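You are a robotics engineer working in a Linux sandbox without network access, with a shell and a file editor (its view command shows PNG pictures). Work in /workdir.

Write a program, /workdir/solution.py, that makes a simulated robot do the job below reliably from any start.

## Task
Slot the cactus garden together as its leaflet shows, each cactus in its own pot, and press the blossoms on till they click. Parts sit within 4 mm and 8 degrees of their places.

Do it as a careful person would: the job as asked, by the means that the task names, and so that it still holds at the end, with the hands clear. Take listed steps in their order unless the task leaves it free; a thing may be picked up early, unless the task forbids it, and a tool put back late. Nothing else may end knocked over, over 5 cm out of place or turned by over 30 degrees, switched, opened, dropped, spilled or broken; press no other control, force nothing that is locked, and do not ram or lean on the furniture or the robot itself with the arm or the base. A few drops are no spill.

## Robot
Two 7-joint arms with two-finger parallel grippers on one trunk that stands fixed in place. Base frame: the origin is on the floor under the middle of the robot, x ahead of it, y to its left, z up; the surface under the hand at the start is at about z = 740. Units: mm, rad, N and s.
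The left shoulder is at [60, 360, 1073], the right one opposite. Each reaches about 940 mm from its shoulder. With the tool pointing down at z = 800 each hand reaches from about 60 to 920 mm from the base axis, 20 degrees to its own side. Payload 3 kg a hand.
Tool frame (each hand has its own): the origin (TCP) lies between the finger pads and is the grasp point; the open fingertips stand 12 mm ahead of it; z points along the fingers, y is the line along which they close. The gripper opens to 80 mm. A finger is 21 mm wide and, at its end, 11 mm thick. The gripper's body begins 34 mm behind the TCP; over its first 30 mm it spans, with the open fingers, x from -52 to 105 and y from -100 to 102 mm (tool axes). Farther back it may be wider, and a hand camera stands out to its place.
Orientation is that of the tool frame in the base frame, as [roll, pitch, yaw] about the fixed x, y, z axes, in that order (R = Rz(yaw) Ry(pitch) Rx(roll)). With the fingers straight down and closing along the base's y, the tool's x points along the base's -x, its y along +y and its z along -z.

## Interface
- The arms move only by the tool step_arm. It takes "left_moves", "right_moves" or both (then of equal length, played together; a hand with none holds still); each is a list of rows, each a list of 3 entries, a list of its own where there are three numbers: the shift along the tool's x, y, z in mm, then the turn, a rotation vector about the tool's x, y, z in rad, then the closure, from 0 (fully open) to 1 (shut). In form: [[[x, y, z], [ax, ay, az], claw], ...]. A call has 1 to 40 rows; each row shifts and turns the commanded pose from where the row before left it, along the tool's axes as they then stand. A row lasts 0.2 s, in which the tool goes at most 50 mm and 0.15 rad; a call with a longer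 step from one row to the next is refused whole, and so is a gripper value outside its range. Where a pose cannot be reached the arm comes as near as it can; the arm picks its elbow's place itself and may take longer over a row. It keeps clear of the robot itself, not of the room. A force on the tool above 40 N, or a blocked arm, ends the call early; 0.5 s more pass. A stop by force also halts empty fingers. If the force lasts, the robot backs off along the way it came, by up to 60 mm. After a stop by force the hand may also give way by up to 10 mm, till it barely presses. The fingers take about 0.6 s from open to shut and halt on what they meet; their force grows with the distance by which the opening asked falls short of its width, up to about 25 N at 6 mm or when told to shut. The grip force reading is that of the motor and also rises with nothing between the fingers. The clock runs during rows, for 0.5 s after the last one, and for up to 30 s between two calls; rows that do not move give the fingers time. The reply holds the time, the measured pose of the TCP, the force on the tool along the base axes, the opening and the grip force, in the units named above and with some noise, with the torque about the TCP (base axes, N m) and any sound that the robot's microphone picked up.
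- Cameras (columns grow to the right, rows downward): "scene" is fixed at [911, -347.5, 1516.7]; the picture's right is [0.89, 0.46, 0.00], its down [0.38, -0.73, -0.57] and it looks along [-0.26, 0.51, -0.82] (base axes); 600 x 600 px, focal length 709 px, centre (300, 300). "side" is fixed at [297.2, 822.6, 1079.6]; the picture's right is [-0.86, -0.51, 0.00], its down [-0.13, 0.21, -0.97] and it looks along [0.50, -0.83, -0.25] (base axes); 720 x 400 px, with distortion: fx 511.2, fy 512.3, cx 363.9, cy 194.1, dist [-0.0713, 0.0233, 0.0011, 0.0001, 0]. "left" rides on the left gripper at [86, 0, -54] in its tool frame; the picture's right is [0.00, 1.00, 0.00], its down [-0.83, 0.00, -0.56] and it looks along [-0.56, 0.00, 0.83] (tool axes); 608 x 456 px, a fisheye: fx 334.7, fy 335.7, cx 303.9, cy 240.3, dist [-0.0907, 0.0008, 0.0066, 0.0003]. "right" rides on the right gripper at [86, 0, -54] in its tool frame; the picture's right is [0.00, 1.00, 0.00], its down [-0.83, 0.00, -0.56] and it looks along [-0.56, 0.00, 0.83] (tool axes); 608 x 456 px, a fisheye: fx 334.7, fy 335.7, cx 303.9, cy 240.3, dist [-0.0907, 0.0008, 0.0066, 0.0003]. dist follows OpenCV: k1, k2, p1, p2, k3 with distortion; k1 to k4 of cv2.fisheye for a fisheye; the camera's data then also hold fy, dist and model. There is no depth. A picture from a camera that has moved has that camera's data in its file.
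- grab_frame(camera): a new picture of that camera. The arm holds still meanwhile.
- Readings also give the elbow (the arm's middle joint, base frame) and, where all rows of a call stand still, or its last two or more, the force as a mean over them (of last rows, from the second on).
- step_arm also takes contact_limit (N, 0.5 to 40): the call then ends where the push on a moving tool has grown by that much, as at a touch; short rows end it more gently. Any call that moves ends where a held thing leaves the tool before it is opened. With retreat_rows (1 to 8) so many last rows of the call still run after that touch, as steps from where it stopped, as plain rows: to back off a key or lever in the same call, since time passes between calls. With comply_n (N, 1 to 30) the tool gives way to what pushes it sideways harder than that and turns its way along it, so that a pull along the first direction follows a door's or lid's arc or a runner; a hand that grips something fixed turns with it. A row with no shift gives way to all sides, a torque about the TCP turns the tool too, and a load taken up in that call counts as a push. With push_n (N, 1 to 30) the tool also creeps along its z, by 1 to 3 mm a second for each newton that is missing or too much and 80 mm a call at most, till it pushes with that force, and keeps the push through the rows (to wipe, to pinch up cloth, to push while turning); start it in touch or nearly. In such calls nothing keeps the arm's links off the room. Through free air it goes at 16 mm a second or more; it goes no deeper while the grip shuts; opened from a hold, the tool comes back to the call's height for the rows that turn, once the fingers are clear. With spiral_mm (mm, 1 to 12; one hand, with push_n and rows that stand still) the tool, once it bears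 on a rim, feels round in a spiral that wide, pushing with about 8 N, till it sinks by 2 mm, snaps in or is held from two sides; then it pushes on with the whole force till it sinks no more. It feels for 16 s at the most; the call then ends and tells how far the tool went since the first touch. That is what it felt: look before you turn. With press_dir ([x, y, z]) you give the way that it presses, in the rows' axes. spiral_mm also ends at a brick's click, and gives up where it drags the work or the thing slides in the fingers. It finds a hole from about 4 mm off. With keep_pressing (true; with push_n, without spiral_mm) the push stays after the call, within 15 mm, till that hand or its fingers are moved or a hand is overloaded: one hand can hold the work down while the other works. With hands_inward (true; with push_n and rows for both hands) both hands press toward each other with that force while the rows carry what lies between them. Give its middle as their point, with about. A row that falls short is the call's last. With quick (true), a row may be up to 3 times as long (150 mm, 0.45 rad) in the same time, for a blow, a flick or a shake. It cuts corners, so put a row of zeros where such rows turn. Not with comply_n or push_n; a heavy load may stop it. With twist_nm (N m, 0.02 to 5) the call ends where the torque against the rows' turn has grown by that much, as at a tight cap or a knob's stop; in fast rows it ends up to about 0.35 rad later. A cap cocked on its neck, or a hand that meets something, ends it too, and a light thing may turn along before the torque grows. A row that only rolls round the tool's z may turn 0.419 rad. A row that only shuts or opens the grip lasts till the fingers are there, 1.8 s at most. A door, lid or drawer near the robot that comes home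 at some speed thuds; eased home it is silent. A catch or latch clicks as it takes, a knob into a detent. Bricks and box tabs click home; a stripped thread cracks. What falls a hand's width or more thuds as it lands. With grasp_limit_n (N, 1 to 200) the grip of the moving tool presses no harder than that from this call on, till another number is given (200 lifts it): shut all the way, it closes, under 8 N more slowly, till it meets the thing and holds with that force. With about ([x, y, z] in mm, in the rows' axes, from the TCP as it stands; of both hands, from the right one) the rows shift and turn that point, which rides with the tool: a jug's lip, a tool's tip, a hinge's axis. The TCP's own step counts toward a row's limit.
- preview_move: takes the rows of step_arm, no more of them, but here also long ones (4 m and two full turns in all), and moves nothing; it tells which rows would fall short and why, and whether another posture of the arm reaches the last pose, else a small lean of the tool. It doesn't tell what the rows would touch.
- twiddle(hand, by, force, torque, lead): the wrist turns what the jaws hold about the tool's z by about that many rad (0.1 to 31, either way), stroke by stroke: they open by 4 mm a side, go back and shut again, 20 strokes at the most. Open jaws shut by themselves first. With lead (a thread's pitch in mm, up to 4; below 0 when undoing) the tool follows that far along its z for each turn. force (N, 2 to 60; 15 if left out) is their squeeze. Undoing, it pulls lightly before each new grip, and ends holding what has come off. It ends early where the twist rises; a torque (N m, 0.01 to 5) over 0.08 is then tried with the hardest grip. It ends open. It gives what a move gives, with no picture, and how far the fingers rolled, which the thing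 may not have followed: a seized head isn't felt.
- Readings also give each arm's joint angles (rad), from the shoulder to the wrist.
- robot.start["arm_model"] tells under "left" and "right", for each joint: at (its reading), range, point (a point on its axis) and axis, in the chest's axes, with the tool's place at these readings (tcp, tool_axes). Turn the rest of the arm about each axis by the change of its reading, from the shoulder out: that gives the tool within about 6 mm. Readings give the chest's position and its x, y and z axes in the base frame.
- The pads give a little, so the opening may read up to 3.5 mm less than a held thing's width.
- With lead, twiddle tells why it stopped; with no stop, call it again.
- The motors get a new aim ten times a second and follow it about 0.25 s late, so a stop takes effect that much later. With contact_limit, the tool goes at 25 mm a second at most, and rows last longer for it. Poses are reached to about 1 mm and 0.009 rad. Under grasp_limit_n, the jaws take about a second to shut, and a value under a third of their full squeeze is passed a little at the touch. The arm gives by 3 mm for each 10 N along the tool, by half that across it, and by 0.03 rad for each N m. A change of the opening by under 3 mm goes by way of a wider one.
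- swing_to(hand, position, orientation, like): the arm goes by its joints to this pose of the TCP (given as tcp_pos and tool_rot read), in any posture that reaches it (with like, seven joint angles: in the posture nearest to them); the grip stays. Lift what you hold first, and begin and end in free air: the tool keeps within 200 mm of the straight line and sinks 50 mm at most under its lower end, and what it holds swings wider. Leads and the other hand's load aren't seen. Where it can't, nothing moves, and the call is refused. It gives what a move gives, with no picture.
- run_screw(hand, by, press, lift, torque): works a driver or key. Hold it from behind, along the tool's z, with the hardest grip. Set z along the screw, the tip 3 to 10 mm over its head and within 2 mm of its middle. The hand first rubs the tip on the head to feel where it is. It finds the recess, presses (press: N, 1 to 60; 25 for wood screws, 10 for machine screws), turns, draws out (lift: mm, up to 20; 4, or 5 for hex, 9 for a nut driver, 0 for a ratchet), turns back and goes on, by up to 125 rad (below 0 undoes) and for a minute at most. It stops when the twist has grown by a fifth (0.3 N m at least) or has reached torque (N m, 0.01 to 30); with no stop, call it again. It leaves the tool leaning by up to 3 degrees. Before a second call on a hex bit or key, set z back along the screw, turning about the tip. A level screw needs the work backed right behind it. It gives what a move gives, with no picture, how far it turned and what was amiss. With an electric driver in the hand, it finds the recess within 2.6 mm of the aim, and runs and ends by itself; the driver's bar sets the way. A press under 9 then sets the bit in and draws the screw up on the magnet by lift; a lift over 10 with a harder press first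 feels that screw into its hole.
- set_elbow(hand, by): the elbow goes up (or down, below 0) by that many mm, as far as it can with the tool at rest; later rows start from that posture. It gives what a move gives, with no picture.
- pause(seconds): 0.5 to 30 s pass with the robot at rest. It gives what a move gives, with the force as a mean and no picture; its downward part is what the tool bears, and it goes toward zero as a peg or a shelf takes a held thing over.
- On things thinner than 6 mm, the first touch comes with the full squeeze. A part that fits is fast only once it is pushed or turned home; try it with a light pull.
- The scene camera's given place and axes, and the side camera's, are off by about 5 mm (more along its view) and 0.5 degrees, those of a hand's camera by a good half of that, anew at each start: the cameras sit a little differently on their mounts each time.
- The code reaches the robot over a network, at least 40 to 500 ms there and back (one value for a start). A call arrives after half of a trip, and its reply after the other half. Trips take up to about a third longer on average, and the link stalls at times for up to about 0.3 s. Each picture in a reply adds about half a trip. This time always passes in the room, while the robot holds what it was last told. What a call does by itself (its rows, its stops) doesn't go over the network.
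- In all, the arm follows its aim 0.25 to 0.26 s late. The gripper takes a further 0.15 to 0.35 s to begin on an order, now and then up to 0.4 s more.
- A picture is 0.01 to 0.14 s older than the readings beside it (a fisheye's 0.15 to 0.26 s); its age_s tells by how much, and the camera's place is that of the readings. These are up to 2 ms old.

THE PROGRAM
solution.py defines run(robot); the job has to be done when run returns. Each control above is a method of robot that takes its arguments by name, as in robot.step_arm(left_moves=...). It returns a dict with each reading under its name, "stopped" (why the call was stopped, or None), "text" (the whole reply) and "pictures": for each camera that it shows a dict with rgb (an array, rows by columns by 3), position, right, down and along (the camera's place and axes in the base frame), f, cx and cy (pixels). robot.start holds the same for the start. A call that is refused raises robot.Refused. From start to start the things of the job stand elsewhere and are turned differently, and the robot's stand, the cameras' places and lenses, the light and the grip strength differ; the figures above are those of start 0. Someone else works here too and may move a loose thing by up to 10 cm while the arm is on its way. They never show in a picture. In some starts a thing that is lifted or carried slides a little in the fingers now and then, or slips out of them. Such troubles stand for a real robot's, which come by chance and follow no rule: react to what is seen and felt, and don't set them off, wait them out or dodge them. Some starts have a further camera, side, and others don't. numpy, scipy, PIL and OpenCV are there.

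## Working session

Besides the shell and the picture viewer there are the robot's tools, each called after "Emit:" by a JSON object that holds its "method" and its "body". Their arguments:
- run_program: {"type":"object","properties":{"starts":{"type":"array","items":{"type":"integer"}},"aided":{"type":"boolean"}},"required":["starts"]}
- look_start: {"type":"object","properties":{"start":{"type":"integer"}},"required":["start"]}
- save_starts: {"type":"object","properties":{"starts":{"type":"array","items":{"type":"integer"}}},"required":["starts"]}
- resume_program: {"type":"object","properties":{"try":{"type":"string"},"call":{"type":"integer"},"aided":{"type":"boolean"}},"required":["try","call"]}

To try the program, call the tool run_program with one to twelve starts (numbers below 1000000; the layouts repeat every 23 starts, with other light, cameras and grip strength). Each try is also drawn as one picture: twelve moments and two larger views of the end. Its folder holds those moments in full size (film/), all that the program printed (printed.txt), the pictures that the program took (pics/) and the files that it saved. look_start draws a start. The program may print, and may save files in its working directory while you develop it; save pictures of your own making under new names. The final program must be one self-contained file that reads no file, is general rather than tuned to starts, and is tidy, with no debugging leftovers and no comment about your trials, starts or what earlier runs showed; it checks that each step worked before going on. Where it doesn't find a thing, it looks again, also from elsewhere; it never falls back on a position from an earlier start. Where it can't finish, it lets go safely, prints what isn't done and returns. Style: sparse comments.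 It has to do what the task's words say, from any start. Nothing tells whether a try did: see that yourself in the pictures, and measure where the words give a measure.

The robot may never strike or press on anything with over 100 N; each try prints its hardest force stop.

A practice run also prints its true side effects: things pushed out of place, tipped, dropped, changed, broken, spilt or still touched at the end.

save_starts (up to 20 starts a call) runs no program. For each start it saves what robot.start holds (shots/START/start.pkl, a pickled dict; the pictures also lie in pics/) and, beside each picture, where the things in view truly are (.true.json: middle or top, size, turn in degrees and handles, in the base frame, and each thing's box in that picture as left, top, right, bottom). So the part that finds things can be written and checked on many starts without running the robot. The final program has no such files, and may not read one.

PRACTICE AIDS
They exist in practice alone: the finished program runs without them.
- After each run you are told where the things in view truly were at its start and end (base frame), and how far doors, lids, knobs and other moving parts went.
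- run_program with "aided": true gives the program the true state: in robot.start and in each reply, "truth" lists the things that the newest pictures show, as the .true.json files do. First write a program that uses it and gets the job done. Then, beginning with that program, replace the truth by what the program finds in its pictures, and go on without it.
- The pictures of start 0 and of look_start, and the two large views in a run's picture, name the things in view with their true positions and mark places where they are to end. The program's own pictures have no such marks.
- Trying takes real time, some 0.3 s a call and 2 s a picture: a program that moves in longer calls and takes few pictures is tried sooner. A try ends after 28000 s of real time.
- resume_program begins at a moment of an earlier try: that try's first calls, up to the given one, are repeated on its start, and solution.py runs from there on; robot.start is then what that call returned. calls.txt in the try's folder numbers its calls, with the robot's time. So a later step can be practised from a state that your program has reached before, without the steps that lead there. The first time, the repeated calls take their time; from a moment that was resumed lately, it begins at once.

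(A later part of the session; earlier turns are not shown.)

```bash
cd /workdir; for s in 132 155; do echo == $s; grep -E "^(blue|orange|cream|broad|fence|leaflet)|slid|TROUBLE|touch" runs/043_start$s/log.txt | cut -c1-130 | head -48; done; cat runs/043_start132/moves.txt | grep -v FIRST | head -20; cat /tmp/kinC.txt | cut -c1-250
```

```text
== 132
leaflet [846.62 153.58 744.  ] 1.03 [ 859.64 -569.3   744.  ] [0.24, 0.07]
leaflet [854.54 160.41 743.78] -0.28 [ 851.06 -553.58  743.78] [0.56, 0.08]
blue pot l w0 t25 y-137 e0/0 r15,17 s27,42 c28 SLIDE [-20  77] 
 touch [ 0.18 -0.43 -0.06] False
 slid [-0.49  0.5   0.59  0.07  0.04  0.1 ] 
blue pot l w53 t9 y179 e9/3 r11,4 s10,54 c22 
cream pot r w0 t21 y-143 e0/0 r21,10 s29,26 c13 SLIDE [ 27 -48] 
 touch [  0.4    0.87 -10.14] True
TROUBLE the fingers missed the top of the cream pot
cream pot r w53 t8 y179 e0/0 r14,13 s13,31 c13 
orange pot l w0 t25 y87 e0/0 r15,17 s29,29 c14 SLIDE [-18 -30] 
 touch [ 0.47  0.53 -3.27] False
 slid [ 1.11  0.96  0.31 -0.46 -0.08  0.36] 
orange pot l w53 t0 y0 e0/0 r-2,9 s26,49 c12 
blue pot l w0 t15 y-137 e0/0 r16,17 s37,28 c25 SLIDE [  9 -34] 
TROUBLE the cream pot seems to have been moved
cream pot [ 0.8  0.8 -0.8] -0.0
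blue pot l w0 t15 y-137 e0/0 r16,18 s37,28 c26 SLIDE [  9 -34] 
 touch [ 0.22  0.58 -0.75] False
 slid [ 0.34 -4.19  0.17  0.08  0.05 -0.16] 
blue pot l w53 t15 y0 e13/5 r10,2 s21,55 c20 
cream pot r w53 t14 y179 e0/0 r9,7 s25,47 c6 
orange pot l w0 t15 y57 e0/0 r15,17 s43,41 c11 SLIDE [  0 -20] 
 touch [-1.69  0.63  0.24] False
 slid [ 0.14 -0.58  0.44  0.09 -0.03 -0.09] 
orange pot l w53 t0 y0 e0/0 r-3,9 s24,49 c5 
fence l w5 t0 y-90 e0/0 r20,9 s60,37 c1 
fence l w5 t0 y-90 e0/0 r30,9 s64,37 c1 HELD
cream pot r w53 t15 y-179 e0/0 r9,7 s25,47 c6 
cream pot r w52 t14 y-179 e0/0 r30,6 s29,47 c1 HELD
orange pot l w0 t21 y14 e0/0 r7,7 s30,28 c17 SLIDE [10 17] 
 touch [ 1.3  -2.44 -4.14] False
 slid [-1.14  0.76  0.17 -0.02 -0.06 -0.21] 
orange pot l w53 t0 y0 e0/0 r5,8 s20,49 c6 
orange pot l w53 t0 y0 e0/0 r16,9 s24,49 c1 HELD
blue pot NONE 
broad round l w5 t2 y-91 e0/0 r9,30 s60,60 c2 
broad round l w5 t2 y-91 e0/0 r30,30 s60,60 c0 HELD
blue pot l w0 t15 y-2 e0/0 r13,16 s16,17 c24 SLIDE [ 9 34] 
 touch [-0.06 -1.75 -2.09] False
 slid [-0.07  1.1   0.46  0.01  0.22  0.05] 
blue pot l w53 t7 y0 e0/0 r3,8 s28,57 c17 
blue pot l w52 t8 y0 e0/0 r30,10 s30,57 c0 HELD
broad round l w5 t0 y-89 e0/0 r30,17 s59,58 c0 
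broad round l w5 t0 y-89 e0/0 r30,16 s65,58 c0 HELD
broad tall l w5 t0 y-90 e0/0 r21,30 s39,52 c0 
broad tall l w5 t0 y-90 e0/0 r30,30 s40,52 c0 HELD
broad paddle l w5 t8 y-90 e0/0 r30,20 s56,32 c1 
== 155
leaflet [863.02  22.58 744.  ] 0.29 [ 866.07 -571.42  744.  ] [0.41, 0.13]
leaflet [852.49 160.59 744.53] 0.08 [ 853.52 -556.41  744.53] [0.52, 0.09]
blue pot l w0 t24 y-137 e0/0 r13,17 s27,42 c27 SLIDE [-21  77] 
 touch [-0.56 -0.43 -0.32] False
 slid [-1.19  1.28  0.51  0.02  0.1   0.39] 
blue pot l w53 t9 y179 e9/3 r12,4 s9,54 c22 
cream pot r w53 t8 y179 e0/0 r14,13 s13,32 c13 
orange pot l w0 t24 y87 e0/0 r15,17 s29,29 c12 SLIDE [ -9 -34] 
 touch [ 0.04 -0.66 -2.19] False
 slid [ 0.75  3.6   0.36 -0.58 -0.07 -0.01] 
orange pot l w53 t0 y0 e0/0 r-3,9 s23,49 c12 
blue pot l w0 t14 y-137 e0/0 r16,14 s36,27 c27 SLIDE [  9 -34] 
 touch [ 0.04  2.12 -0.63] False
 slid [ 1.15 -4.73  0.38  0.13  0.    0.  ] 
blue pot l w53 t15 y0 e13/5 r10,2 s20,55 c21 
cream pot r w53 t8 y179 e0/0 r14,13 s13,32 c13 
orange pot l w0 t14 y57 e0/0 r12,14 s41,41 c11 SLIDE [ -5 -19] 
 touch [-0.04 -0.04 -0.75] False
 slid [ 0.41  3.28  0.43  0.06 -0.09 -0.18] 
orange pot l w53 t0 y0 e0/0 r-2,9 s24,49 c6 
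fence l w5 t0 y-90 e0/0 r21,11 s60,37 c0 
fence l w5 t0 y-90 e0/0 r30,11 s64,37 c0 HELD
cream pot r w53 t7 y0 e0/0 r6,6 s12,44 c12 
cream pot r w52 t7 y-179 e0/0 r30,5 s17,31 c2 HELD
orange pot l w0 t14 y-2 e0/0 r6,15 s16,10 c19 SLIDE [14 14] 
 touch [ 0.46 -1.4  -2.23] False
 slid [-2.62 -3.41  0.36  0.02 -0.05  0.11] 
orange pot l w53 t0 y0 e0/0 r5,8 s19,49 c7 
orange pot l w52 t0 y0 e0/0 r16,8 s22,49 c1 HELD
blue pot NONE 
broad round l w5 t0 y-91 e0/0 r9,30 s60,59 c2 
broad round l w5 t0 y-91 e0/0 r30,30 s60,59 c0 HELD
blue pot l w0 t24 y-2 e0/0 r8,11 s19,19 c23 SLIDE [ 9 34] 
 touch [-0.88 -0.5  -2.65] False
 slid [-0.52  0.87  2.59  0.03  0.22  0.57] 
blue pot l w53 t8 y0 e0/0 r5,10 s26,57 c12 
blue pot l w52 t8 y0 e0/0 r30,10 s29,57 c0 HELD
broad round l w5 t0 y-89 e0/0 r30,18 s58,58 c0 
broad round l w5 t0 y-89 e0/0 r30,18 s62,58 c0 HELD
broad tall l w5 t0 y-89 e0/0 r17,30 s39,53 c0 
broad tall l w5 t0 y-89 e0/0 r30,30 s39,53 c0 HELD
broad paddle l w5 t8 y-89 e0/0 r30,20 s56,32 c1 
broad paddle l w5 t8 y-89 e0/0 r30,20 s58,32 c0 HELD
1 pink blossom [654.0, -125.0, 769.0] yaw -4.0 tilt 0
1 pink blossom [648.0, -205.0, 769.0] yaw -4.0 tilt 0
1 pink blossom [614.0, -162.0, 769.0] yaw -4.0 tilt 0
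25 slotted block [676.0, -166.0, 753.0] yaw -94.0 tilt 0
41 blue pot [791.0, 92.0, 756.0] yaw -93.0 tilt 0
52 cream pot [836.0, -127.0, 756.0] yaw -78.0 tilt 0
70 orange pot [794.0, 152.0, 756.0] yaw -92.0 tilt 0
110 blue pot [799.0, 63.0, 756.0] yaw -92.0 tilt 0
116 slotted block [708.0, 289.0, 751.0] yaw -86.0 tilt 0
126 orange pot [795.0, 133.0, 756.0] yaw -92.0 tilt 0
142 picket fence [607.0, 47.0, 804.0] yaw -91.0 tilt 0
143 picket fence [607.0, 47.0, 829.0] yaw -91.0 tilt 0
144 picket fence [749.0, 85.0, 816.0] yaw -90.0 tilt 0
148 picket fence [749.0, 84.0, 798.0] yaw -90.0 tilt 2
155 picket fence [749.0, 85.0, 780.0] yaw -90.0 tilt 0
164 slotted block [676.0, -166.0, 753.0] yaw -94.0 tilt 0
175 cream pot [836.0, -127.0, 781.0] yaw -78.0 tilt 0
176 cream pot [837.0, -126.0, 806.0] yaw -78.0 tilt 0
178 cream pot [837.0, -127.0, 869.0] yaw -78.0 tilt 0
179 cream pot [705.0, -2.0, 869.0] yaw -90.0 tilt 1
63 17 ok 201 {'b': [110, -66, -176], 'o': [111, 110, 4], 'c': [99, -178, -173]} slide b, slide c, slide o, slide o, slide b, stop b, f in(0), b in(7), o in(1), c in(2)
86 17 ok 104 {'b': [101, -71, 176], 'o': [109, 97, -15], 'c': [96, -164, -172]} slide b, f in(0), b in(8), c in(0), o in(0)
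53 7 FAIL ['blue pot', 'broad round', 'broad tall', 'broad paddle', 'pegged round', 'pegged tall', 'pegged paddle', 'blossom 0', 'blossom 1', 'blossom 2', 'sign'] 445 {'b': [183, -74, 3], 'o': [179, 257, 158], 'c': [99, 1, -6]} stop c, slide o, slide
54 8 FAIL ['orange pot', 'broad round', 'broad tall', 'broad paddle', 'pegged round', 'pegged tall', 'pegged paddle', 'blossom 0', 'blossom 1', 'blossom 2', 'sign'] 309 {'b': [92, -98, 6], 'o': [189, 82, -8], 'c': [94, -23, 179]} stop b, stop c, f in
55 9 ok 184 {'b': [105, -97, 7], 'o': [105, 95, 0], 'c': [94, -5, -178]} stop b, stop c, slide o, slide o, f in(0), b in(7), c in(2), o in(1)
56 10 ok 114 {'b': [122, -252, 50], 'o': [182, 252, 138], 'c': [98, 55, -126]} stop b, slide o, slide o, f in(0), b in(4), c in(6), o in(2)
57 11 ok 163 {'b': [89, -224, 87], 'o': [160, 278, -41], 'c': [108, 38, 177]} stop b, slide c, stop o, f in(0), b in(1), c in(7), o in(3)
58 12 ok 148 {'b': [99, -143, -1], 'o': [101, 91, 173], 'c': [104, -11, 0]} slide c, f in(6), b in(2), c in(7), o in(0)
59 13 ok 120 {'b': [110, -230, -9], 'o': [106, 111, -173], 'c': [105, -34, 9]} stop c, slide o, f in(0), b in(6), o in(1), c in(5)
60 14 ok 220 {'b': [138, -231, -103], 'o': [98, 121, -171], 'c': [100, 16, -175]} stop c, f in(0), ASIDE pegged tall, b in(0), c in(7), o in(1)
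61 15 ok 164 {'b': [96, -113, -3], 'o': [106, 70, -180], 'c': [98, 1, 3]} stop b, slide c, stop c, f in(0), b in(5), c in(2), o in(0)
62 16 ok 140 {'b': [93, -148, 171], 'o': [96, 50, -178], 'c': [105, -49, 180]} stop b, stop c, slide o, f in(1), b in(16), c in(2), o in(1)
```

View /workdir/runs/043_start132/film.png

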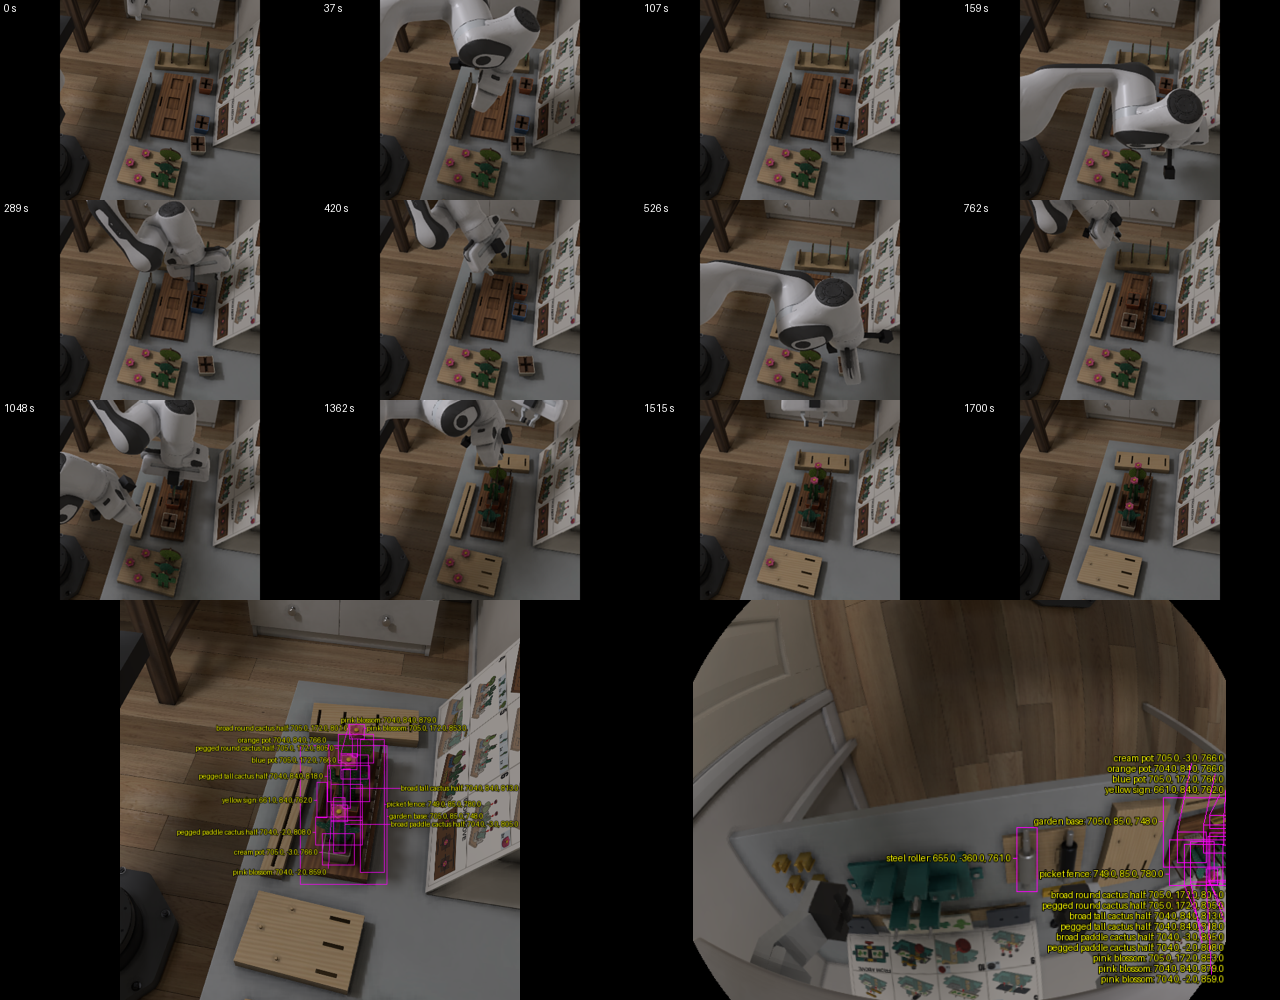

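```bash
cd /workdir && pkill -f kin.py; cat /tmp/kinC.txt | tail -n +13 | cut -c1-250; python3 tools/final.py && cp solution.py bak/final_e.py && rm -rf bak/src_044 && cp -r src bak/src_044 && diff bak/final_d.py solution.py
```

```text
64 18 ok 158 {'b': [94, -98, -1], 'o': [93, 82, -5], 'c': [92, -20, 175]} slide b, stop c, slide o, f in(0), b in(18), c in(6), o in(0)
2394 lines; longest 128
unused globals set()
unused attrs set()
2297a2298,2301
>     def keep_in_touch(self):
>         """Breaks the silence on the link between two long spells of planning."""
>         self.robot.pause(seconds=0.5)
> 
2301c2305
<         self.robot.pause(seconds=0.5)  # so that the link isn't silent through several jobs' planning
---
>         self.keep_in_touch()
2318,2321c2322,2326
<         """Stands the cactus half that keeps the hand from a pot in the fence's empty block."""
<         half = min(halves, key=lambda other: gap(other.part.pose, job.part.pose)[0])
<         options = []
<         for y in (70, -70):
---
>         """Stands a cactus half that keeps the hand from a pot, or from its pocket, in the fence's empty block."""
>         places, options = (job.part.pose, job.host.pose @ job.seat), []
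>         nearest = [min(halves, key=lambda other: gap(other.part.pose, T)[0]) for T in places]
>         for half, y in itertools.product(dict.fromkeys(nearest), (70, -70)):
>             self.keep_in_touch()
2326c2331
<             options += [(plans[0].cost + plan.cost, y, aside)] if plan else []
---
>             options += [(-plans[0].cost - plan.cost, aside)] if plan else []
2328c2333
<             self.install(min(options)[2])
---
>             self.install(best_first(options)[0][1])
2339a2345
>                 job.slides = max(job.slides, 2)
```

Emit:
{"method": "run_program", "body": {"starts": [142,143,144,145,146,147,148,149,150,151,152,178]}}

```text
start 142: the program ran to its end; ended at 1709 s after 643 calls; force stops 0; side effects: none; picture: runs/044_start142/film.png
truly, at the start (base frame, mm): garden base middle [701.0, -23.0, 748.0], turned -89.0 degrees; picket fence middle [592.0, -18.0, 780.0], turned -92.0 degrees; yellow sign middle [627.0, 222.0, 768.0], turned -105.0 degrees; blue pot middle [802.0, -90.0, 756.0], turned -88.0 degrees; broad round cactus half middle [674.0, 209.0, 789.0], turned -105.0 degrees; pegged round cactus half middle [746.0, -219.0, 793.0], turned -9.0 degrees; orange pot middle [805.0, 86.0, 756.0], turned -80.0 degrees; broad tall cactus half middle [800.0, 174.0, 801.0], turned -105.0 degrees; pegged tall cactus half middle [733.0, -299.0, 806.0], turned -9.0 degrees; cream pot middle [797.0, -4.0, 756.0], turned -88.0 degrees; broad paddle cactus half middle [737.0, 192.0, 793.0], turned -105.0 degrees; pegged paddle cactus half middle [739.0, -260.0, 796.0], turned -9.0 degrees; pink blossom middle [671.0, -209.0, 769.0], turned -9.0 degrees; pink blossom middle [659.0, -288.0, 769.0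], turned -9.0 degrees; pink blossom middle [629.0, -243.0, 769.0], turned -9.0 degrees; black roller middle [665.0, -394.0, 761.0], turned -90.0 degrees
truly, at the end (base frame, mm): garden base middle [701.0, -23.0, 748.0], turned -89.0 degrees; picket fence middle [745.0, -23.0, 780.0], turned -89.0 degrees; yellow sign middle [657.0, -23.0, 762.0], turned -89.0 degrees; blue pot middle [700.0, 64.0, 766.0], turned 91.0 degrees; broad round cactus half middle [700.0, 64.0, 801.0], turned 91.0 degrees; pegged round cactus half middle [700.0, 64.0, 805.0], turned 1.0 degrees; orange pot middle [700.0, -23.0, 766.0], turned -89.0 degrees; broad tall cactus half middle [700.0, -22.0, 813.0], turned 91.0 degrees; pegged tall cactus half middle [700.0, -22.0, 818.0], turned -179.0 degrees; cream pot middle [702.0, -110.0, 766.0], turned -89.0 degrees; broad paddle cactus half middle [702.0, -110.0, 805.0], turned 91.0 degrees; pegged paddle cactus half middle [702.0, -110.0, 808.0], turned 1.0 degrees; pink blossom middle [700.0, 64.0, 853.0], turned 0.0 degrees; pink blossom middle [700.0, -22.0, 879.0], turned 60.0 degrees; pink blossom middle [702.0, -110.0, 859.0], turned 2.0 degrees; steel roller middle [655.0, -460.0, 761.0], turned -90.0 degrees
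Trying again: the sign is not to be seen in its place
The cactus garden is complete.

start 143: the program ran to its end; ended at 1449 s after 652 calls; force stops 0; side effects: none; picture: runs/044_start143/film.png
truly, at the start (base frame, mm): garden base middle [705.0, 35.0, 748.0], turned -90.0 degrees; picket fence middle [604.0, -35.0, 780.0], turned -89.0 degrees; yellow sign middle [597.0, 288.0, 768.0], turned -89.0 degrees; blue pot middle [801.0, -59.0, 756.0], turned -90.0 degrees; broad round cactus half middle [646.0, 289.0, 789.0], turned -89.0 degrees; pegged round cactus half middle [777.0, -144.0, 793.0], turned 6.0 degrees; orange pot middle [888.0, 299.0, 756.0], turned -139.0 degrees; broad tall cactus half middle [776.0, 291.0, 801.0], turned -89.0 degrees; pegged tall cactus half middle [785.0, -225.0, 806.0], turned 6.0 degrees; cream pot middle [812.0, 35.0, 756.0], turned -90.0 degrees; broad paddle cactus half middle [711.0, 290.0, 793.0], turned -89.0 degrees; pegged paddle cactus half middle [781.0, -186.0, 796.0], turned 6.0 degrees; pink blossom middle [702.0, -154.0, 769.0], turned 6.0 degrees; pink blossom middle [710.0, -233.0, 769.0], turned 6.0 degrees; pink blossom middle [669.0, -197.0, 769.0], turned 6.0 degrees; fence block middle [604.0, -35.0, 748.0], turned -89.0 degrees
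truly, at the end (base frame, mm): garden base middle [704.0, 35.0, 748.0], turned -91.0 degrees; picket fence middle [749.0, 35.0, 780.0], turned -91.0 degrees; yellow sign middle [660.0, 36.0, 762.0], turned 90.0 degrees; blue pot middle [705.0, 124.0, 766.0], turned -91.0 degrees; broad round cactus half middle [705.0, 124.0, 801.0], turned 89.0 degrees; pegged round cactus half middle [705.0, 124.0, 805.0], turned -1.0 degrees; orange pot middle [705.0, 35.0, 766.0], turned 90.0 degrees; broad tall cactus half middle [705.0, 36.0, 813.0], turned 90.0 degrees; pegged tall cactus half middle [706.0, 35.0, 818.0], turned 180.0 degrees; cream pot middle [703.0, -53.0, 766.0], turned 89.0 degrees; broad paddle cactus half middle [703.0, -53.0, 805.0], turned 89.0 degrees; pegged paddle cactus half middle [703.0, -53.0, 808.0], turned -1.0 degrees; pink blossom middle [705.0, 124.0, 853.0], turned -59.0 degrees; pink blossom middle [703.0, -53.0, 859.0], turned 0.0 degrees; pink blossom middle [706.0, 35.0, 879.0], turned -61.0 degrees; steel roller middle [655.0, -410.0, 761.0], turned -90.0 degrees
Trying again: the blossom 2 has slipped out of the hand
The cactus garden is complete.

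start 144: the program ran to its end; ended at 1303 s after 567 calls; force stops 0; side effects: none; picture: runs/044_start144/film.png
truly, at the start (base frame, mm): garden base middle [705.0, 134.0, 748.0], turned -89.0 degrees; picket fence middle [599.0, 159.0, 780.0], turned -83.0 degrees; yellow sign middle [591.0, 397.0, 768.0], turned -91.0 degrees; blue pot middle [809.0, 38.0, 756.0], turned -88.0 degrees; broad round cactus half middle [641.0, 396.0, 789.0], turned -91.0 degrees; pegged round cactus half middle [731.0, -56.0, 793.0], turned 2.0 degrees; orange pot middle [808.0, 274.0, 756.0], turned -88.0 degrees; broad tall cactus half middle [771.0, 394.0, 801.0], turned -91.0 degrees; pegged tall cactus half middle [734.0, -137.0, 806.0], turned 2.0 degrees; cream pot middle [801.0, 109.0, 756.0], turned -88.0 degrees; broad paddle cactus half middle [706.0, 395.0, 793.0], turned -91.0 degrees; pegged paddle cactus half middle [733.0, -98.0, 796.0], turned 2.0 degrees; pink blossom middle [656.0, -61.0, 769.0], turned 2.0 degrees; pink blossom middle [659.0, -141.0, 769.0], turned 2.0 degrees; pink blossom middle [621.0, -102.0, 769.0], turned 2.0 degrees; slotted block middle [681.0, 396.0, 751.0], turned -91.0 degrees
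truly, at the end (base frame, mm): garden base middle [705.0, 134.0, 748.0], turned -89.0 degrees; picket fence middle [749.0, 135.0, 780.0], turned -89.0 degrees; yellow sign middle [660.0, 133.0, 762.0], turned 91.0 degrees; blue pot middle [704.0, 222.0, 766.0], turned 91.0 degrees; broad round cactus half middle [704.0, 222.0, 801.0], turned 91.0 degrees; pegged round cactus half middle [704.0, 222.0, 805.0], turned 1.0 degrees; orange pot middle [704.0, 134.0, 766.0], turned 91.0 degrees; broad tall cactus half middle [704.0, 135.0, 813.0], turned 91.0 degrees; pegged tall cactus half middle [704.0, 135.0, 818.0], turned -179.0 degrees; cream pot middle [706.0, 46.0, 766.0], turned -90.0 degrees; broad paddle cactus half middle [705.0, 46.0, 805.0], turned 90.0 degrees; pegged paddle cactus half middle [705.0, 46.0, 808.0], turned -180.0 degrees; pink blossom middle [704.0, 222.0, 853.0], turned -117.0 degrees; pink blossom middle [704.0, 135.0, 879.0], turned 2.0 degrees; pink blossom middle [705.0, 46.0, 859.0], turned 0.0 degrees; steel roller middle [655.0, -310.0, 761.0], turned -90.0 degrees
The cactus garden is complete.

start 145: the program ran to its end; ended at 1293 s after 575 calls; force stops 0; side effects: none; picture: runs/044_start145/film.png
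truly, at the start (base frame, mm): garden base middle [712.0, -14.0, 748.0], turned -89.0 degrees; picket fence middle [602.0, -39.0, 780.0], turned -99.0 degrees; yellow sign middle [602.0, 199.0, 768.0], turned -82.0 degrees; blue pot middle [812.0, -103.0, 756.0], turned -90.0 degrees; broad round cactus half middle [651.0, 205.0, 789.0], turned -82.0 degrees; pegged round cactus half middle [712.0, -200.0, 793.0], turned 10.0 degrees; orange pot middle [885.0, 246.0, 756.0], turned -109.0 degrees; broad tall cactus half middle [780.0, 223.0, 801.0], turned -82.0 degrees; pegged tall cactus half middle [726.0, -280.0, 806.0], turned 10.0 degrees; cream pot middle [812.0, -15.0, 756.0], turned -90.0 degrees; broad paddle cactus half middle [715.0, 214.0, 793.0], turned -82.0 degrees; pegged paddle cactus half middle [719.0, -241.0, 796.0], turned 10.0 degrees; pink blossom middle [638.0, -215.0, 769.0], turned 10.0 degrees; pink blossom middle [652.0, -293.0, 769.0], turned 10.0 degrees; pink blossom middle [609.0, -260.0, 769.0], turned 10.0 degrees; slotted block middle [691.0, 211.0, 751.0], turned -82.0 degrees
truly, at the end (base frame, mm): garden base middle [712.0, -14.0, 748.0], turned -89.0 degrees; picket fence middle [756.0, -14.0, 780.0], turned -89.0 degrees; yellow sign middle [669.0, -15.0, 762.0], turned -89.0 degrees; blue pot middle [712.0, 73.0, 766.0], turned -89.0 degrees; broad round cactus half middle [712.0, 73.0, 801.0], turned -89.0 degrees; pegged round cactus half middle [712.0, 73.0, 805.0], turned 1.0 degrees; orange pot middle [712.0, -15.0, 766.0], turned -89.0 degrees; broad tall cactus half middle [712.0, -15.0, 813.0], turned -89.0 degrees; pegged tall cactus half middle [711.0, -15.0, 818.0], turned -179.0 degrees; cream pot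 middle [714.0, -103.0, 766.0], turned -89.0 degrees; broad paddle cactus half middle [715.0, -102.0, 805.0], turned 91.0 degrees; pegged paddle cactus half middle [715.0, -103.0, 808.0], turned -179.0 degrees; pink blossom middle [712.0, 73.0, 853.0], turned 120.0 degrees; pink blossom middle [711.0, -15.0, 879.0], turned 0.0 degrees; pink blossom middle [715.0, -103.0, 859.0], turned 1.0 degrees; steel roller middle [655.0, -460.0, 761.0], turned -90.0 degrees
The cactus garden is complete.

start 146: the program ran to its end; ended at 1583 s after 622 calls; force stops 0; side effects: none; picture: runs/044_start146/film.png
truly, at the start (base frame, mm): garden base middle [716.0, -6.0, 748.0], turned -89.0 degrees; picket fence middle [609.0, -26.0, 780.0], turned -96.0 degrees; yellow sign middle [623.0, 220.0, 768.0], turned -86.0 degrees; blue pot middle [812.0, -103.0, 756.0], turned -90.0 degrees; broad round cactus half middle [672.0, 223.0, 789.0], turned -86.0 degrees; pegged round cactus half middle [759.0, -190.0, 793.0], turned -2.0 degrees; orange pot middle [812.0, 73.0, 756.0], turned -90.0 degrees; broad tall cactus half middle [802.0, 232.0, 801.0], turned -86.0 degrees; pegged tall cactus half middle [757.0, -271.0, 806.0], turned -2.0 degrees; cream pot middle [812.0, -15.0, 756.0], turned -90.0 degrees; broad paddle cactus half middle [737.0, 228.0, 793.0], turned -86.0 degrees; pegged paddle cactus half middle [758.0, -232.0, 796.0], turned -2.0 degrees; pink blossom middle [684.0, -190.0, 769.0], turned -2.0 degrees; pink blossom middle [682.0, -270.0, 769.0], turned -2.0 degrees; pink blossom middle [646.0, -229.0, 769.0], turned -2.0 degrees; black roller middle [665.0, -394.0, 761.0], turned -90.0 degrees
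truly, at the end (base frame, mm): garden base middle [716.0, -7.0, 748.0], turned -89.0 degrees; picket fence middle [760.0, -6.0, 780.0], turned -89.0 degrees; yellow sign middle [672.0, -7.0, 762.0], turned 91.0 degrees; blue pot middle [714.0, 81.0, 766.0], turned -89.0 degrees; broad round cactus half middle [714.0, 81.0, 801.0], turned -89.0 degrees; pegged round cactus half middle [714.0, 80.0, 805.0], turned -178.0 degrees; orange pot middle [717.0, -7.0, 766.0], turned -89.0 degrees; broad tall cactus half middle [717.0, -7.0, 813.0], turned -89.0 degrees; pegged tall cactus half middle [716.0, -7.0, 818.0], turned -178.0 degrees; cream pot middle [718.0, -94.0, 766.0], turned 91.0 degrees; broad paddle cactus half middle [718.0, -94.0, 805.0], turned 91.0 degrees; pegged paddle cactus half middle [718.0, -95.0, 808.0], turned 1.0 degrees; pink blossom middle [714.0, 81.0, 853.0], turned 1.0 degrees; pink blossom middle [716.0, -7.0, 879.0], turned -118.0 degrees; pink blossom middle [718.0, -94.0, 859.0], turned 3.0 degrees; steel roller middle [655.0, -460.0, 761.0], turned -90.0 degrees
Trying again: the blossom 1 has turned in the hand
The cactus garden is complete.

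start 147: the program ran to its end; ended at 1340 s after 633 calls; force stops 0; side effects: none; picture: runs/044_start147/film.png
truly, at the start (base frame, mm): garden base middle [703.0, -31.0, 748.0], turned -89.0 degrees; picket fence middle [590.0, 30.0, 780.0], turned -88.0 degrees; yellow sign middle [606.0, 221.0, 768.0], turned -92.0 degrees; blue pot middle [805.0, -110.0, 756.0], turned -87.0 degrees; broad round cactus half middle [656.0, 219.0, 789.0], turned -92.0 degrees; pegged round cactus half middle [774.0, -199.0, 793.0], turned 1.0 degrees; orange pot middle [801.0, 58.0, 756.0], turned -98.0 degrees; broad tall cactus half middle [786.0, 214.0, 801.0], turned -92.0 degrees; pegged tall cactus half middle [776.0, -281.0, 806.0], turned 1.0 degrees; cream pot middle [797.0, -29.0, 756.0], turned -91.0 degrees; broad paddle cactus half middle [721.0, 216.0, 793.0], turned -92.0 degrees; pegged paddle cactus half middle [775.0, -241.0, 796.0], turned 1.0 degrees; pink blossom middle [699.0, -202.0, 769.0], turned 1.0 degrees; pink blossom middle [701.0, -282.0, 769.0], turned 1.0 degrees; pink blossom middle [663.0, -243.0, 769.0], turned 1.0 degrees; black roller middle [665.0, -394.0, 761.0], turned -90.0 degrees
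truly, at the end (base frame, mm): garden base middle [703.0, -31.0, 748.0], turned -89.0 degrees; picket fence middle [747.0, -31.0, 780.0], turned -89.0 degrees; yellow sign middle [658.0, -31.0, 762.0], turned 91.0 degrees; blue pot middle [701.0, 56.0, 766.0], turned 91.0 degrees; broad round cactus half middle [701.0, 56.0, 801.0], turned -89.0 degrees; pegged round cactus half middle [701.0, 56.0, 805.0], turned 1.0 degrees; orange pot middle [702.0, -32.0, 766.0], turned 91.0 degrees; broad tall cactus half middle [702.0, -32.0, 813.0], turned -89.0 degrees; pegged tall cactus half middle [702.0, -32.0, 818.0], turned 1.0 degrees; cream pot middle [703.0, -119.0, 766.0], turned -89.0 degrees; broad paddle cactus half middle [703.0, -119.0, 805.0], turned -89.0 degrees; pegged paddle cactus half middle [702.0, -119.0, 808.0], turned 1.0 degrees; pink blossom middle [702.0, -32.0, 879.0], turned 2.0 degrees; pink blossom middle [701.0, 56.0, 853.0], turned -61.0 degrees; pink blossom middle [702.0, -119.0, 859.0], turned 0.0 degrees; steel roller middle [655.0, -460.0, 761.0], turned -90.0 degrees
Trying again: the blue pot has slipped out of the hand
The cactus garden is complete.

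start 148: the program ran to its end; ended at 1292 s after 469 calls; force stops 0; side effects: none; picture: runs/044_start148/film.png
truly, at the start (base frame, mm): garden base middle [580.0, -219.0, 748.0], turned -45.0 degrees; picket fence middle [484.0, -264.0, 780.0], turned -46.0 degrees; yellow sign middle [352.0, -132.0, 768.0], turned -36.0 degrees; blue pot middle [844.0, -319.0, 756.0], turned 144.0 degrees; broad round cactus half middle [381.0, -92.0, 789.0], turned -36.0 degrees; pegged round cactus half middle [718.0, -317.0, 793.0], turned 45.0 degrees; orange pot middle [530.0, 104.0, 756.0], turned -126.0 degrees; broad tall cactus half middle [458.0, 14.0, 801.0], turned -36.0 degrees; pegged tall cactus half middle [775.0, -375.0, 806.0], turned 45.0 degrees; cream pot middle [608.0, -115.0, 756.0], turned -44.0 degrees; broad paddle cactus half middle [420.0, -39.0, 793.0], turned -36.0 degrees; pegged paddle cactus half middle [748.0, -347.0, 796.0], turned 45.0 degrees; pink blossom middle [666.0, -372.0, 769.0], turned 45.0 degrees; pink blossom middle [723.0, -428.0, 769.0], turned 45.0 degrees; pink blossom middle [668.0, -426.0, 769.0], turned 45.0 degrees; slotted block middle [405.0, -59.0, 751.0], turned -36.0 degrees
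truly, at the end (base frame, mm): garden base middle [579.0, -219.0, 748.0], turned -45.0 degrees; picket fence middle [651.0, -253.0, 769.0], turned -44.0 degrees; yellow sign middle [352.0, -132.0, 768.0], turned -36.0 degrees; blue pot middle [517.0, -156.0, 766.0], turned 136.0 degrees; broad round cactus half middle [381.0, -92.0, 789.0], turned -36.0 degrees; pegged round cactus half middle [757.0, -298.0, 794.0], turned 32.0 degrees; orange pot middle [530.0, 104.0, 756.0], turned -126.0 degrees; broad tall cactus half middle [458.0, 14.0, 801.0], turned -36.0 degrees; pegged tall cactus half middle [436.0, -213.0, 808.0], turned -46.0 degrees; cream pot middle [622.0, -313.0, 772.0], turned -31.0 degrees; broad paddle cactus half middle [420.0, -39.0, 793.0], turned -36.0 degrees; pegged paddle cactus half middle [774.0, -336.0, 796.0], turned 32.0 degrees; pink blossom middle [690.0, -343.0, 769.0], turned 29.0 degrees; pink blossom middle [732.0, -409.0, 769.0], turned 32.0 degrees; pink blossom middle [679.0, -396.0, 769.0], turned 32.0 degrees; fence block middle [484.0, -264.0, 748.0], turned -46.0 degrees
Trying again: the blue pot is not to be seen in its place
Trying again: the blue pot is not to be seen in its place
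Trying again: the pegged rack seems to have been moved
Trying again: the fence block has been moved
Trying again: the fingers met something at the blue pot
Trying again: the right hand can't line up the cream pot
Trying again: the right hand can't line up the cream pot
Trying again: the right hand can't line up the cream pot
Trying again: the right hand can't line up the cream pot
Trying again: the right hand can't line up the cream pot
Trying again: the right hand can't line up the cream pot
Trying again: the right hand can't line up the cream pot
Trying again: the right hand can't line up the cream pot
Trying again: the right hand can't line up the cream pot
Trying again: the right hand can't line up the cream pot
Can't go on: the right hand can't line up the cream pot
Not done: cream pot, orange pot, broad round, broad tall, broad paddle, pegged round, pegged tall, pegged paddle, blossom 0, blossom 1, blossom 2, sign

start 149: the program ran to its end; ended at 1490 s after 422 calls; force stops 0; side effects: cg pot orange on the floor; picture: runs/044_start149/film.png
truly, at the start (base frame, mm): garden base middle [704.0, -21.0, 748.0], turned -88.0 degrees; picket fence middle [594.0, -25.0, 780.0], turned -92.0 degrees; yellow sign middle [594.0, 213.0, 768.0], turned -88.0 degrees; blue pot middle [799.0, -230.0, 756.0], turned -180.0 degrees; broad round cactus half middle [644.0, 215.0, 789.0], turned -88.0 degrees; pegged round cactus half middle [720.0, -215.0, 793.0], turned -6.0 degrees; orange pot middle [852.0, 252.0, 756.0], turned 54.0 degrees; broad tall cactus half middle [774.0, 219.0, 801.0], turned -88.0 degrees; pegged tall cactus half middle [712.0, -296.0, 806.0], turned -6.0 degrees; cream pot middle [809.0, 2.0, 756.0], turned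 -93.0 degrees; broad paddle cactus half middle [709.0, 217.0, 793.0], turned -88.0 degrees; pegged paddle cactus half middle [716.0, -257.0, 796.0], turned -6.0 degrees; pink blossom middle [646.0, -208.0, 769.0], turned -6.0 degrees; pink blossom middle [637.0, -288.0, 769.0], turned -6.0 degrees; pink blossom middle [605.0, -244.0, 769.0], turned -6.0 degrees; black roller middle [665.0, -394.0, 761.0], turned -90.0 degrees
truly, at the end (base frame, mm): garden base middle [704.0, -21.0, 748.0], turned -88.0 degrees; picket fence middle [594.0, -25.0, 780.0], turned -92.0 degrees; yellow sign middle [594.0, 213.0, 768.0], turned -88.0 degrees; blue pot middle [665.0, 59.0, 772.0], turned -138.0 degrees; broad round cactus half middle [644.0, 215.0, 789.0], turned -88.0 degrees; pegged round cactus half middle [720.0, -215.0, 793.0], turned -6.0 degrees; orange pot middle [686.0, 319.0, 21.0], turned 175.0 degrees; broad tall cactus half middle [774.0, 219.0, 801.0], turned -88.0 degrees; pegged tall cactus half middle [712.0, -296.0, 806.0], turned -6.0 degrees; cream pot middle [812.0, -168.0, 756.0], turned -93.0 degrees; broad paddle cactus half middle [709.0, 217.0, 793.0], turned -88.0 degrees; pegged paddle cactus half middle [716.0, -257.0, 796.0], turned -6.0 degrees; pink blossom middle [646.0, -208.0, 769.0], turned -6.0 degrees; pink blossom middle [637.0, -288.0, 769.0], turned -6.0 degrees; pink blossom middle [605.0, -244.0, 769.0], turned -6.0 degrees; steel roller middle [655.0, -460.0, 761.0], turned -90.0 degrees
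Trying again: the orange pot is not to be seen in its place
Trying again: the orange pot is not to be seen in its place
Trying again: the orange pot is not to be seen in its place
Trying again: the orange pot stands otherwise than was thought
Trying again: the orange pot is not to be seen in its place
Trying again: the orange pot is not to be seen in its place
Trying again: the orange pot is not to be seen in its place
Trying again: the orange pot is not to be seen in its place
Trying again: the orange pot is not to be seen in its place
Trying again: the orange pot is not to be seen in its place
Can't go on: the orange pot stands otherwise than was thought
Not done: fence, blue pot, cream pot, orange pot, broad round, broad tall, broad paddle, pegged round, pegged tall, pegged paddle, blossom 0, blossom 1, blossom 2, sign

start 150: the program ran to its end; ended at 1165 s after 520 calls; force stops 0; side effects: none; picture: runs/044_start150/film.png
truly, at the start (base frame, mm): garden base middle [705.0, 35.0, 748.0], turned -90.0 degrees; picket fence middle [608.0, 35.0, 780.0], turned -90.0 degrees; yellow sign middle [583.0, 284.0, 768.0], turned -87.0 degrees; blue pot middle [802.0, -110.0, 756.0], turned -89.0 degrees; broad round cactus half middle [633.0, 286.0, 789.0], turned -87.0 degrees; pegged round cactus half middle [703.0, -145.0, 793.0], turned -1.0 degrees; orange pot middle [807.0, 130.0, 756.0], turned -96.0 degrees; broad tall cactus half middle [763.0, 294.0, 801.0], turned -87.0 degrees; pegged tall cactus half middle [701.0, -226.0, 806.0], turned -1.0 degrees; cream pot middle [812.0, 35.0, 756.0], turned -90.0 degrees; broad paddle cactus half middle [698.0, 290.0, 793.0], turned -87.0 degrees; pegged paddle cactus half middle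 [702.0, -187.0, 796.0], turned -1.0 degrees; pink blossom middle [628.0, -145.0, 769.0], turned -1.0 degrees; pink blossom middle [626.0, -225.0, 769.0], turned -1.0 degrees; pink blossom middle [590.0, -184.0, 769.0], turned -1.0 degrees; slotted block middle [652.0, -186.0, 753.0], turned -91.0 degrees
truly, at the end (base frame, mm): garden base middle [705.0, 35.0, 748.0], turned -90.0 degrees; picket fence middle [749.0, 35.0, 780.0], turned -90.0 degrees; yellow sign middle [661.0, 36.0, 762.0], turned 90.0 degrees; blue pot middle [705.0, 124.0, 766.0], turned -90.0 degrees; broad round cactus half middle [705.0, 124.0, 801.0], turned -90.0 degrees; pegged round cactus half middle [705.0, 124.0, 805.0], turned 0.0 degrees; orange pot middle [705.0, 36.0, 766.0], turned 90.0 degrees; broad tall cactus half middle [705.0, 36.0, 813.0], turned -90.0 degrees; pegged tall cactus half middle [704.0, 36.0, 818.0], turned 0.0 degrees; cream pot middle [705.0, -52.0, 766.0], turned -90.0 degrees; broad paddle cactus half middle [705.0, -52.0, 805.0], turned 90.0 degrees; pegged paddle cactus half middle [705.0, -52.0, 808.0], turned 180.0 degrees; pink blossom middle [704.0, 36.0, 879.0], turned 0.0 degrees; pink blossom middle [705.0, 124.0, 853.0], turned -61.0 degrees; pink blossom middle [705.0, -52.0, 859.0], turned 1.0 degrees; steel roller middle [655.0, -410.0, 761.0], turned -90.0 degrees
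The cactus garden is complete.

start 151: the program ran to its end; ended at 1311 s after 580 calls; force stops 0; side effects: none; picture: runs/044_start151/film.png
truly, at the start (base frame, mm): garden base middle [703.0, 35.0, 748.0], turned -88.0 degrees; picket fence middle [597.0, 62.0, 780.0], turned -95.0 degrees; yellow sign middle [602.0, 259.0, 768.0], turned -95.0 degrees; blue pot middle [806.0, -101.0, 756.0], turned -89.0 degrees; broad round cactus half middle [651.0, 254.0, 789.0], turned -95.0 degrees; pegged round cactus half middle [724.0, -160.0, 793.0], turned -11.0 degrees; orange pot middle [805.0, 134.0, 756.0], turned -86.0 degrees; broad tall cactus half middle [781.0, 242.0, 801.0], turned -95.0 degrees; pegged tall cactus half middle [708.0, -240.0, 806.0], turned -11.0 degrees; cream pot middle [806.0, 4.0, 756.0], turned -78.0 degrees; broad paddle cactus half middle [716.0, 248.0, 793.0], turned -95.0 degrees; pegged paddle cactus half middle [716.0, -201.0, 796.0], turned -11.0 degrees; pink blossom middle [650.0, -148.0, 769.0], turned -11.0 degrees; pink blossom middle [635.0, -226.0, 769.0], turned -11.0 degrees; pink blossom middle [606.0, -180.0, 769.0], turned -11.0 degrees; slotted block middle [691.0, 251.0, 751.0], turned -95.0 degrees
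truly, at the end (base frame, mm): garden base middle [703.0, 35.0, 748.0], turned -88.0 degrees; picket fence middle [748.0, 37.0, 780.0], turned -88.0 degrees; yellow sign middle [660.0, 34.0, 762.0], turned -88.0 degrees; blue pot middle [700.0, 124.0, 766.0], turned -88.0 degrees; broad round cactus half middle [700.0, 124.0, 801.0], turned -88.0 degrees; pegged round cactus half middle [700.0, 124.0, 805.0], turned -178.0 degrees; orange pot middle [703.0, 35.0, 766.0], turned -88.0 degrees; broad tall cactus half middle [703.0, 36.0, 813.0], turned 93.0 degrees; pegged tall cactus half middle [702.0, 35.0, 818.0], turned 3.0 degrees; cream pot middle [706.0, -52.0, 766.0], turned -88.0 degrees; broad paddle cactus half middle [706.0, -52.0, 805.0], turned -87.0 degrees; pegged paddle cactus half middle [705.0, -52.0, 808.0], turned 2.0 degrees; pink blossom middle [700.0, 124.0, 853.0], turned -116.0 degrees; pink blossom middle [702.0, 36.0, 879.0], turned 63.0 degrees; pink blossom middle [705.0, -52.0, 859.0], turned 121.0 degrees; steel roller middle [655.0, -410.0, 761.0], turned -90.0 degrees
Trying again: the cream pot has slipped out of the hand
The cactus garden is complete.

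start 152: the program ran to its end; ended at 1698 s after 638 calls; force stops 0; side effects: none; picture: runs/044_start152/film.png
truly, at the start (base frame, mm): garden base middle [712.0, 60.0, 748.0], turned -92.0 degrees; picket fence middle [610.0, 91.0, 780.0], turned -91.0 degrees; yellow sign middle [617.0, 327.0, 768.0], turned -86.0 degrees; blue pot middle [839.0, -184.0, 756.0], turned 165.0 degrees; broad round cactus half middle [667.0, 330.0, 789.0], turned -86.0 degrees; pegged round cactus half middle [740.0, -113.0, 793.0], turned 1.0 degrees; orange pot middle [812.0, 173.0, 756.0], turned -90.0 degrees; broad tall cactus half middle [796.0, 340.0, 801.0], turned -86.0 degrees; pegged tall cactus half middle [742.0, -195.0, 806.0], turned 1.0 degrees; cream pot middle [811.0, 80.0, 756.0], turned -89.0 degrees; broad paddle cactus half middle [731.0, 335.0, 793.0], turned -86.0 degrees; pegged paddle cactus half middle [741.0, -155.0, 796.0], turned 1.0 degrees; pink blossom middle [665.0, -116.0, 769.0], turned 1.0 degrees; pink blossom middle [667.0, -196.0, 769.0], turned 1.0 degrees; pink blossom middle [629.0, -157.0, 769.0], turned 1.0 degrees; black roller middle [665.0, -294.0, 761.0], turned -90.0 degrees
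truly, at the end (base frame, mm): garden base middle [713.0, 60.0, 748.0], turned -92.0 degrees; picket fence middle [758.0, 59.0, 780.0], turned -92.0 degrees; yellow sign middle [670.0, 62.0, 762.0], turned 88.0 degrees; blue pot middle [717.0, 149.0, 766.0], turned -92.0 degrees; broad round cactus half middle [717.0, 149.0, 801.0], turned 88.0 degrees; pegged round cactus half middle [716.0, 149.0, 805.0], turned 178.0 degrees; orange pot middle [713.0, 60.0, 766.0], turned -92.0 degrees; broad tall cactus half middle [712.0, 60.0, 813.0], turned 88.0 degrees; pegged tall cactus half middle [712.0, 60.0, 818.0], turned 178.0 degrees; cream pot middle [710.0, -28.0, 766.0], turned 88.0 degrees; broad paddle cactus half middle [710.0, -29.0, 805.0], turned -92.0 degrees; pegged paddle cactus half middle [711.0, -28.0, 808.0], turned 178.0 degrees; pink blossom middle [716.0, 149.0, 853.0], turned -122.0 degrees; pink blossom middle [712.0, 60.0, 879.0], turned -2.0 degrees; pink blossom middle [711.0, -28.0, 859.0], turned -2.0 degrees; steel roller middle [655.0, -360.0, 761.0], turned -90.0 degrees
Trying again: the blue pot has slipped out of the hand
Trying again: the blossom 1 has turned in the hand
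The cactus garden is complete.

start 178: the program ran to its end; ended at 1335 s after 552 calls; force stops 0; side effects: none; picture: runs/044_start178/film.png
truly, at the start (base frame, mm): garden base middle [705.0, 85.0, 748.0], turned -90.0 degrees; picket fence middle [607.0, 47.0, 780.0], turned -91.0 degrees; yellow sign middle [618.0, 283.0, 768.0], turned -86.0 degrees; blue pot middle [811.0, 15.0, 756.0], turned -93.0 degrees; broad round cactus half middle [668.0, 286.0, 789.0], turned -86.0 degrees; pegged round cactus half middle [729.0, -128.0, 793.0], turned -4.0 degrees; orange pot middle [809.0, 181.0, 756.0], turned -93.0 degrees; broad tall cactus half middle [798.0, 296.0, 801.0], turned -86.0 degrees; pegged tall cactus half middle [723.0, -210.0, 806.0], turned -4.0 degrees; cream pot middle [806.0, -64.0, 756.0], turned -82.0 degrees; broad paddle cactus half middle [733.0, 291.0, 793.0], turned -86.0 degrees; pegged paddle cactus half middle [726.0, -170.0, 796.0], turned -4.0 degrees; pink blossom middle [654.0, -125.0, 769.0], turned -4.0 degrees; pink blossom middle [648.0, -205.0, 769.0], turned -4.0 degrees; pink blossom middle [614.0, -162.0, 769.0], turned -4.0 degrees; black roller middle [665.0, -294.0, 761.0], turned -90.0 degrees
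truly, at the end (base frame, mm): garden base middle [705.0, 84.0, 748.0], turned -90.0 degrees; picket fence middle [749.0, 85.0, 780.0], turned -90.0 degrees; yellow sign middle [661.0, 84.0, 762.0], turned -90.0 degrees; blue pot middle [704.0, 173.0, 766.0], turned -90.0 degrees; broad round cactus half middle [704.0, 174.0, 801.0], turned -90.0 degrees; pegged round cactus half middle [703.0, 173.0, 805.0], turned 0.0 degrees; orange pot middle [705.0, 84.0, 766.0], turned -90.0 degrees; broad tall cactus half middle [705.0, 84.0, 813.0], turned -90.0 degrees; pegged tall cactus half middle [705.0, 84.0, 818.0], turned -180.0 degrees; cream pot middle [705.0, -4.0, 766.0], turned -90.0 degrees; broad paddle cactus half middle [706.0, -5.0, 805.0], turned -90.0 degrees; pegged paddle cactus half middle [706.0, -4.0, 808.0], turned 179.0 degrees; pink blossom middle [703.0, 173.0, 853.0], turned 0.0 degrees; pink blossom middle [706.0, -5.0, 859.0], turned -63.0 degrees; pink blossom middle [705.0, 84.0, 879.0], turned 0.0 degrees; steel roller middle [655.0, -360.0, 761.0], turned -90.0 degrees
The cactus garden is complete.
```

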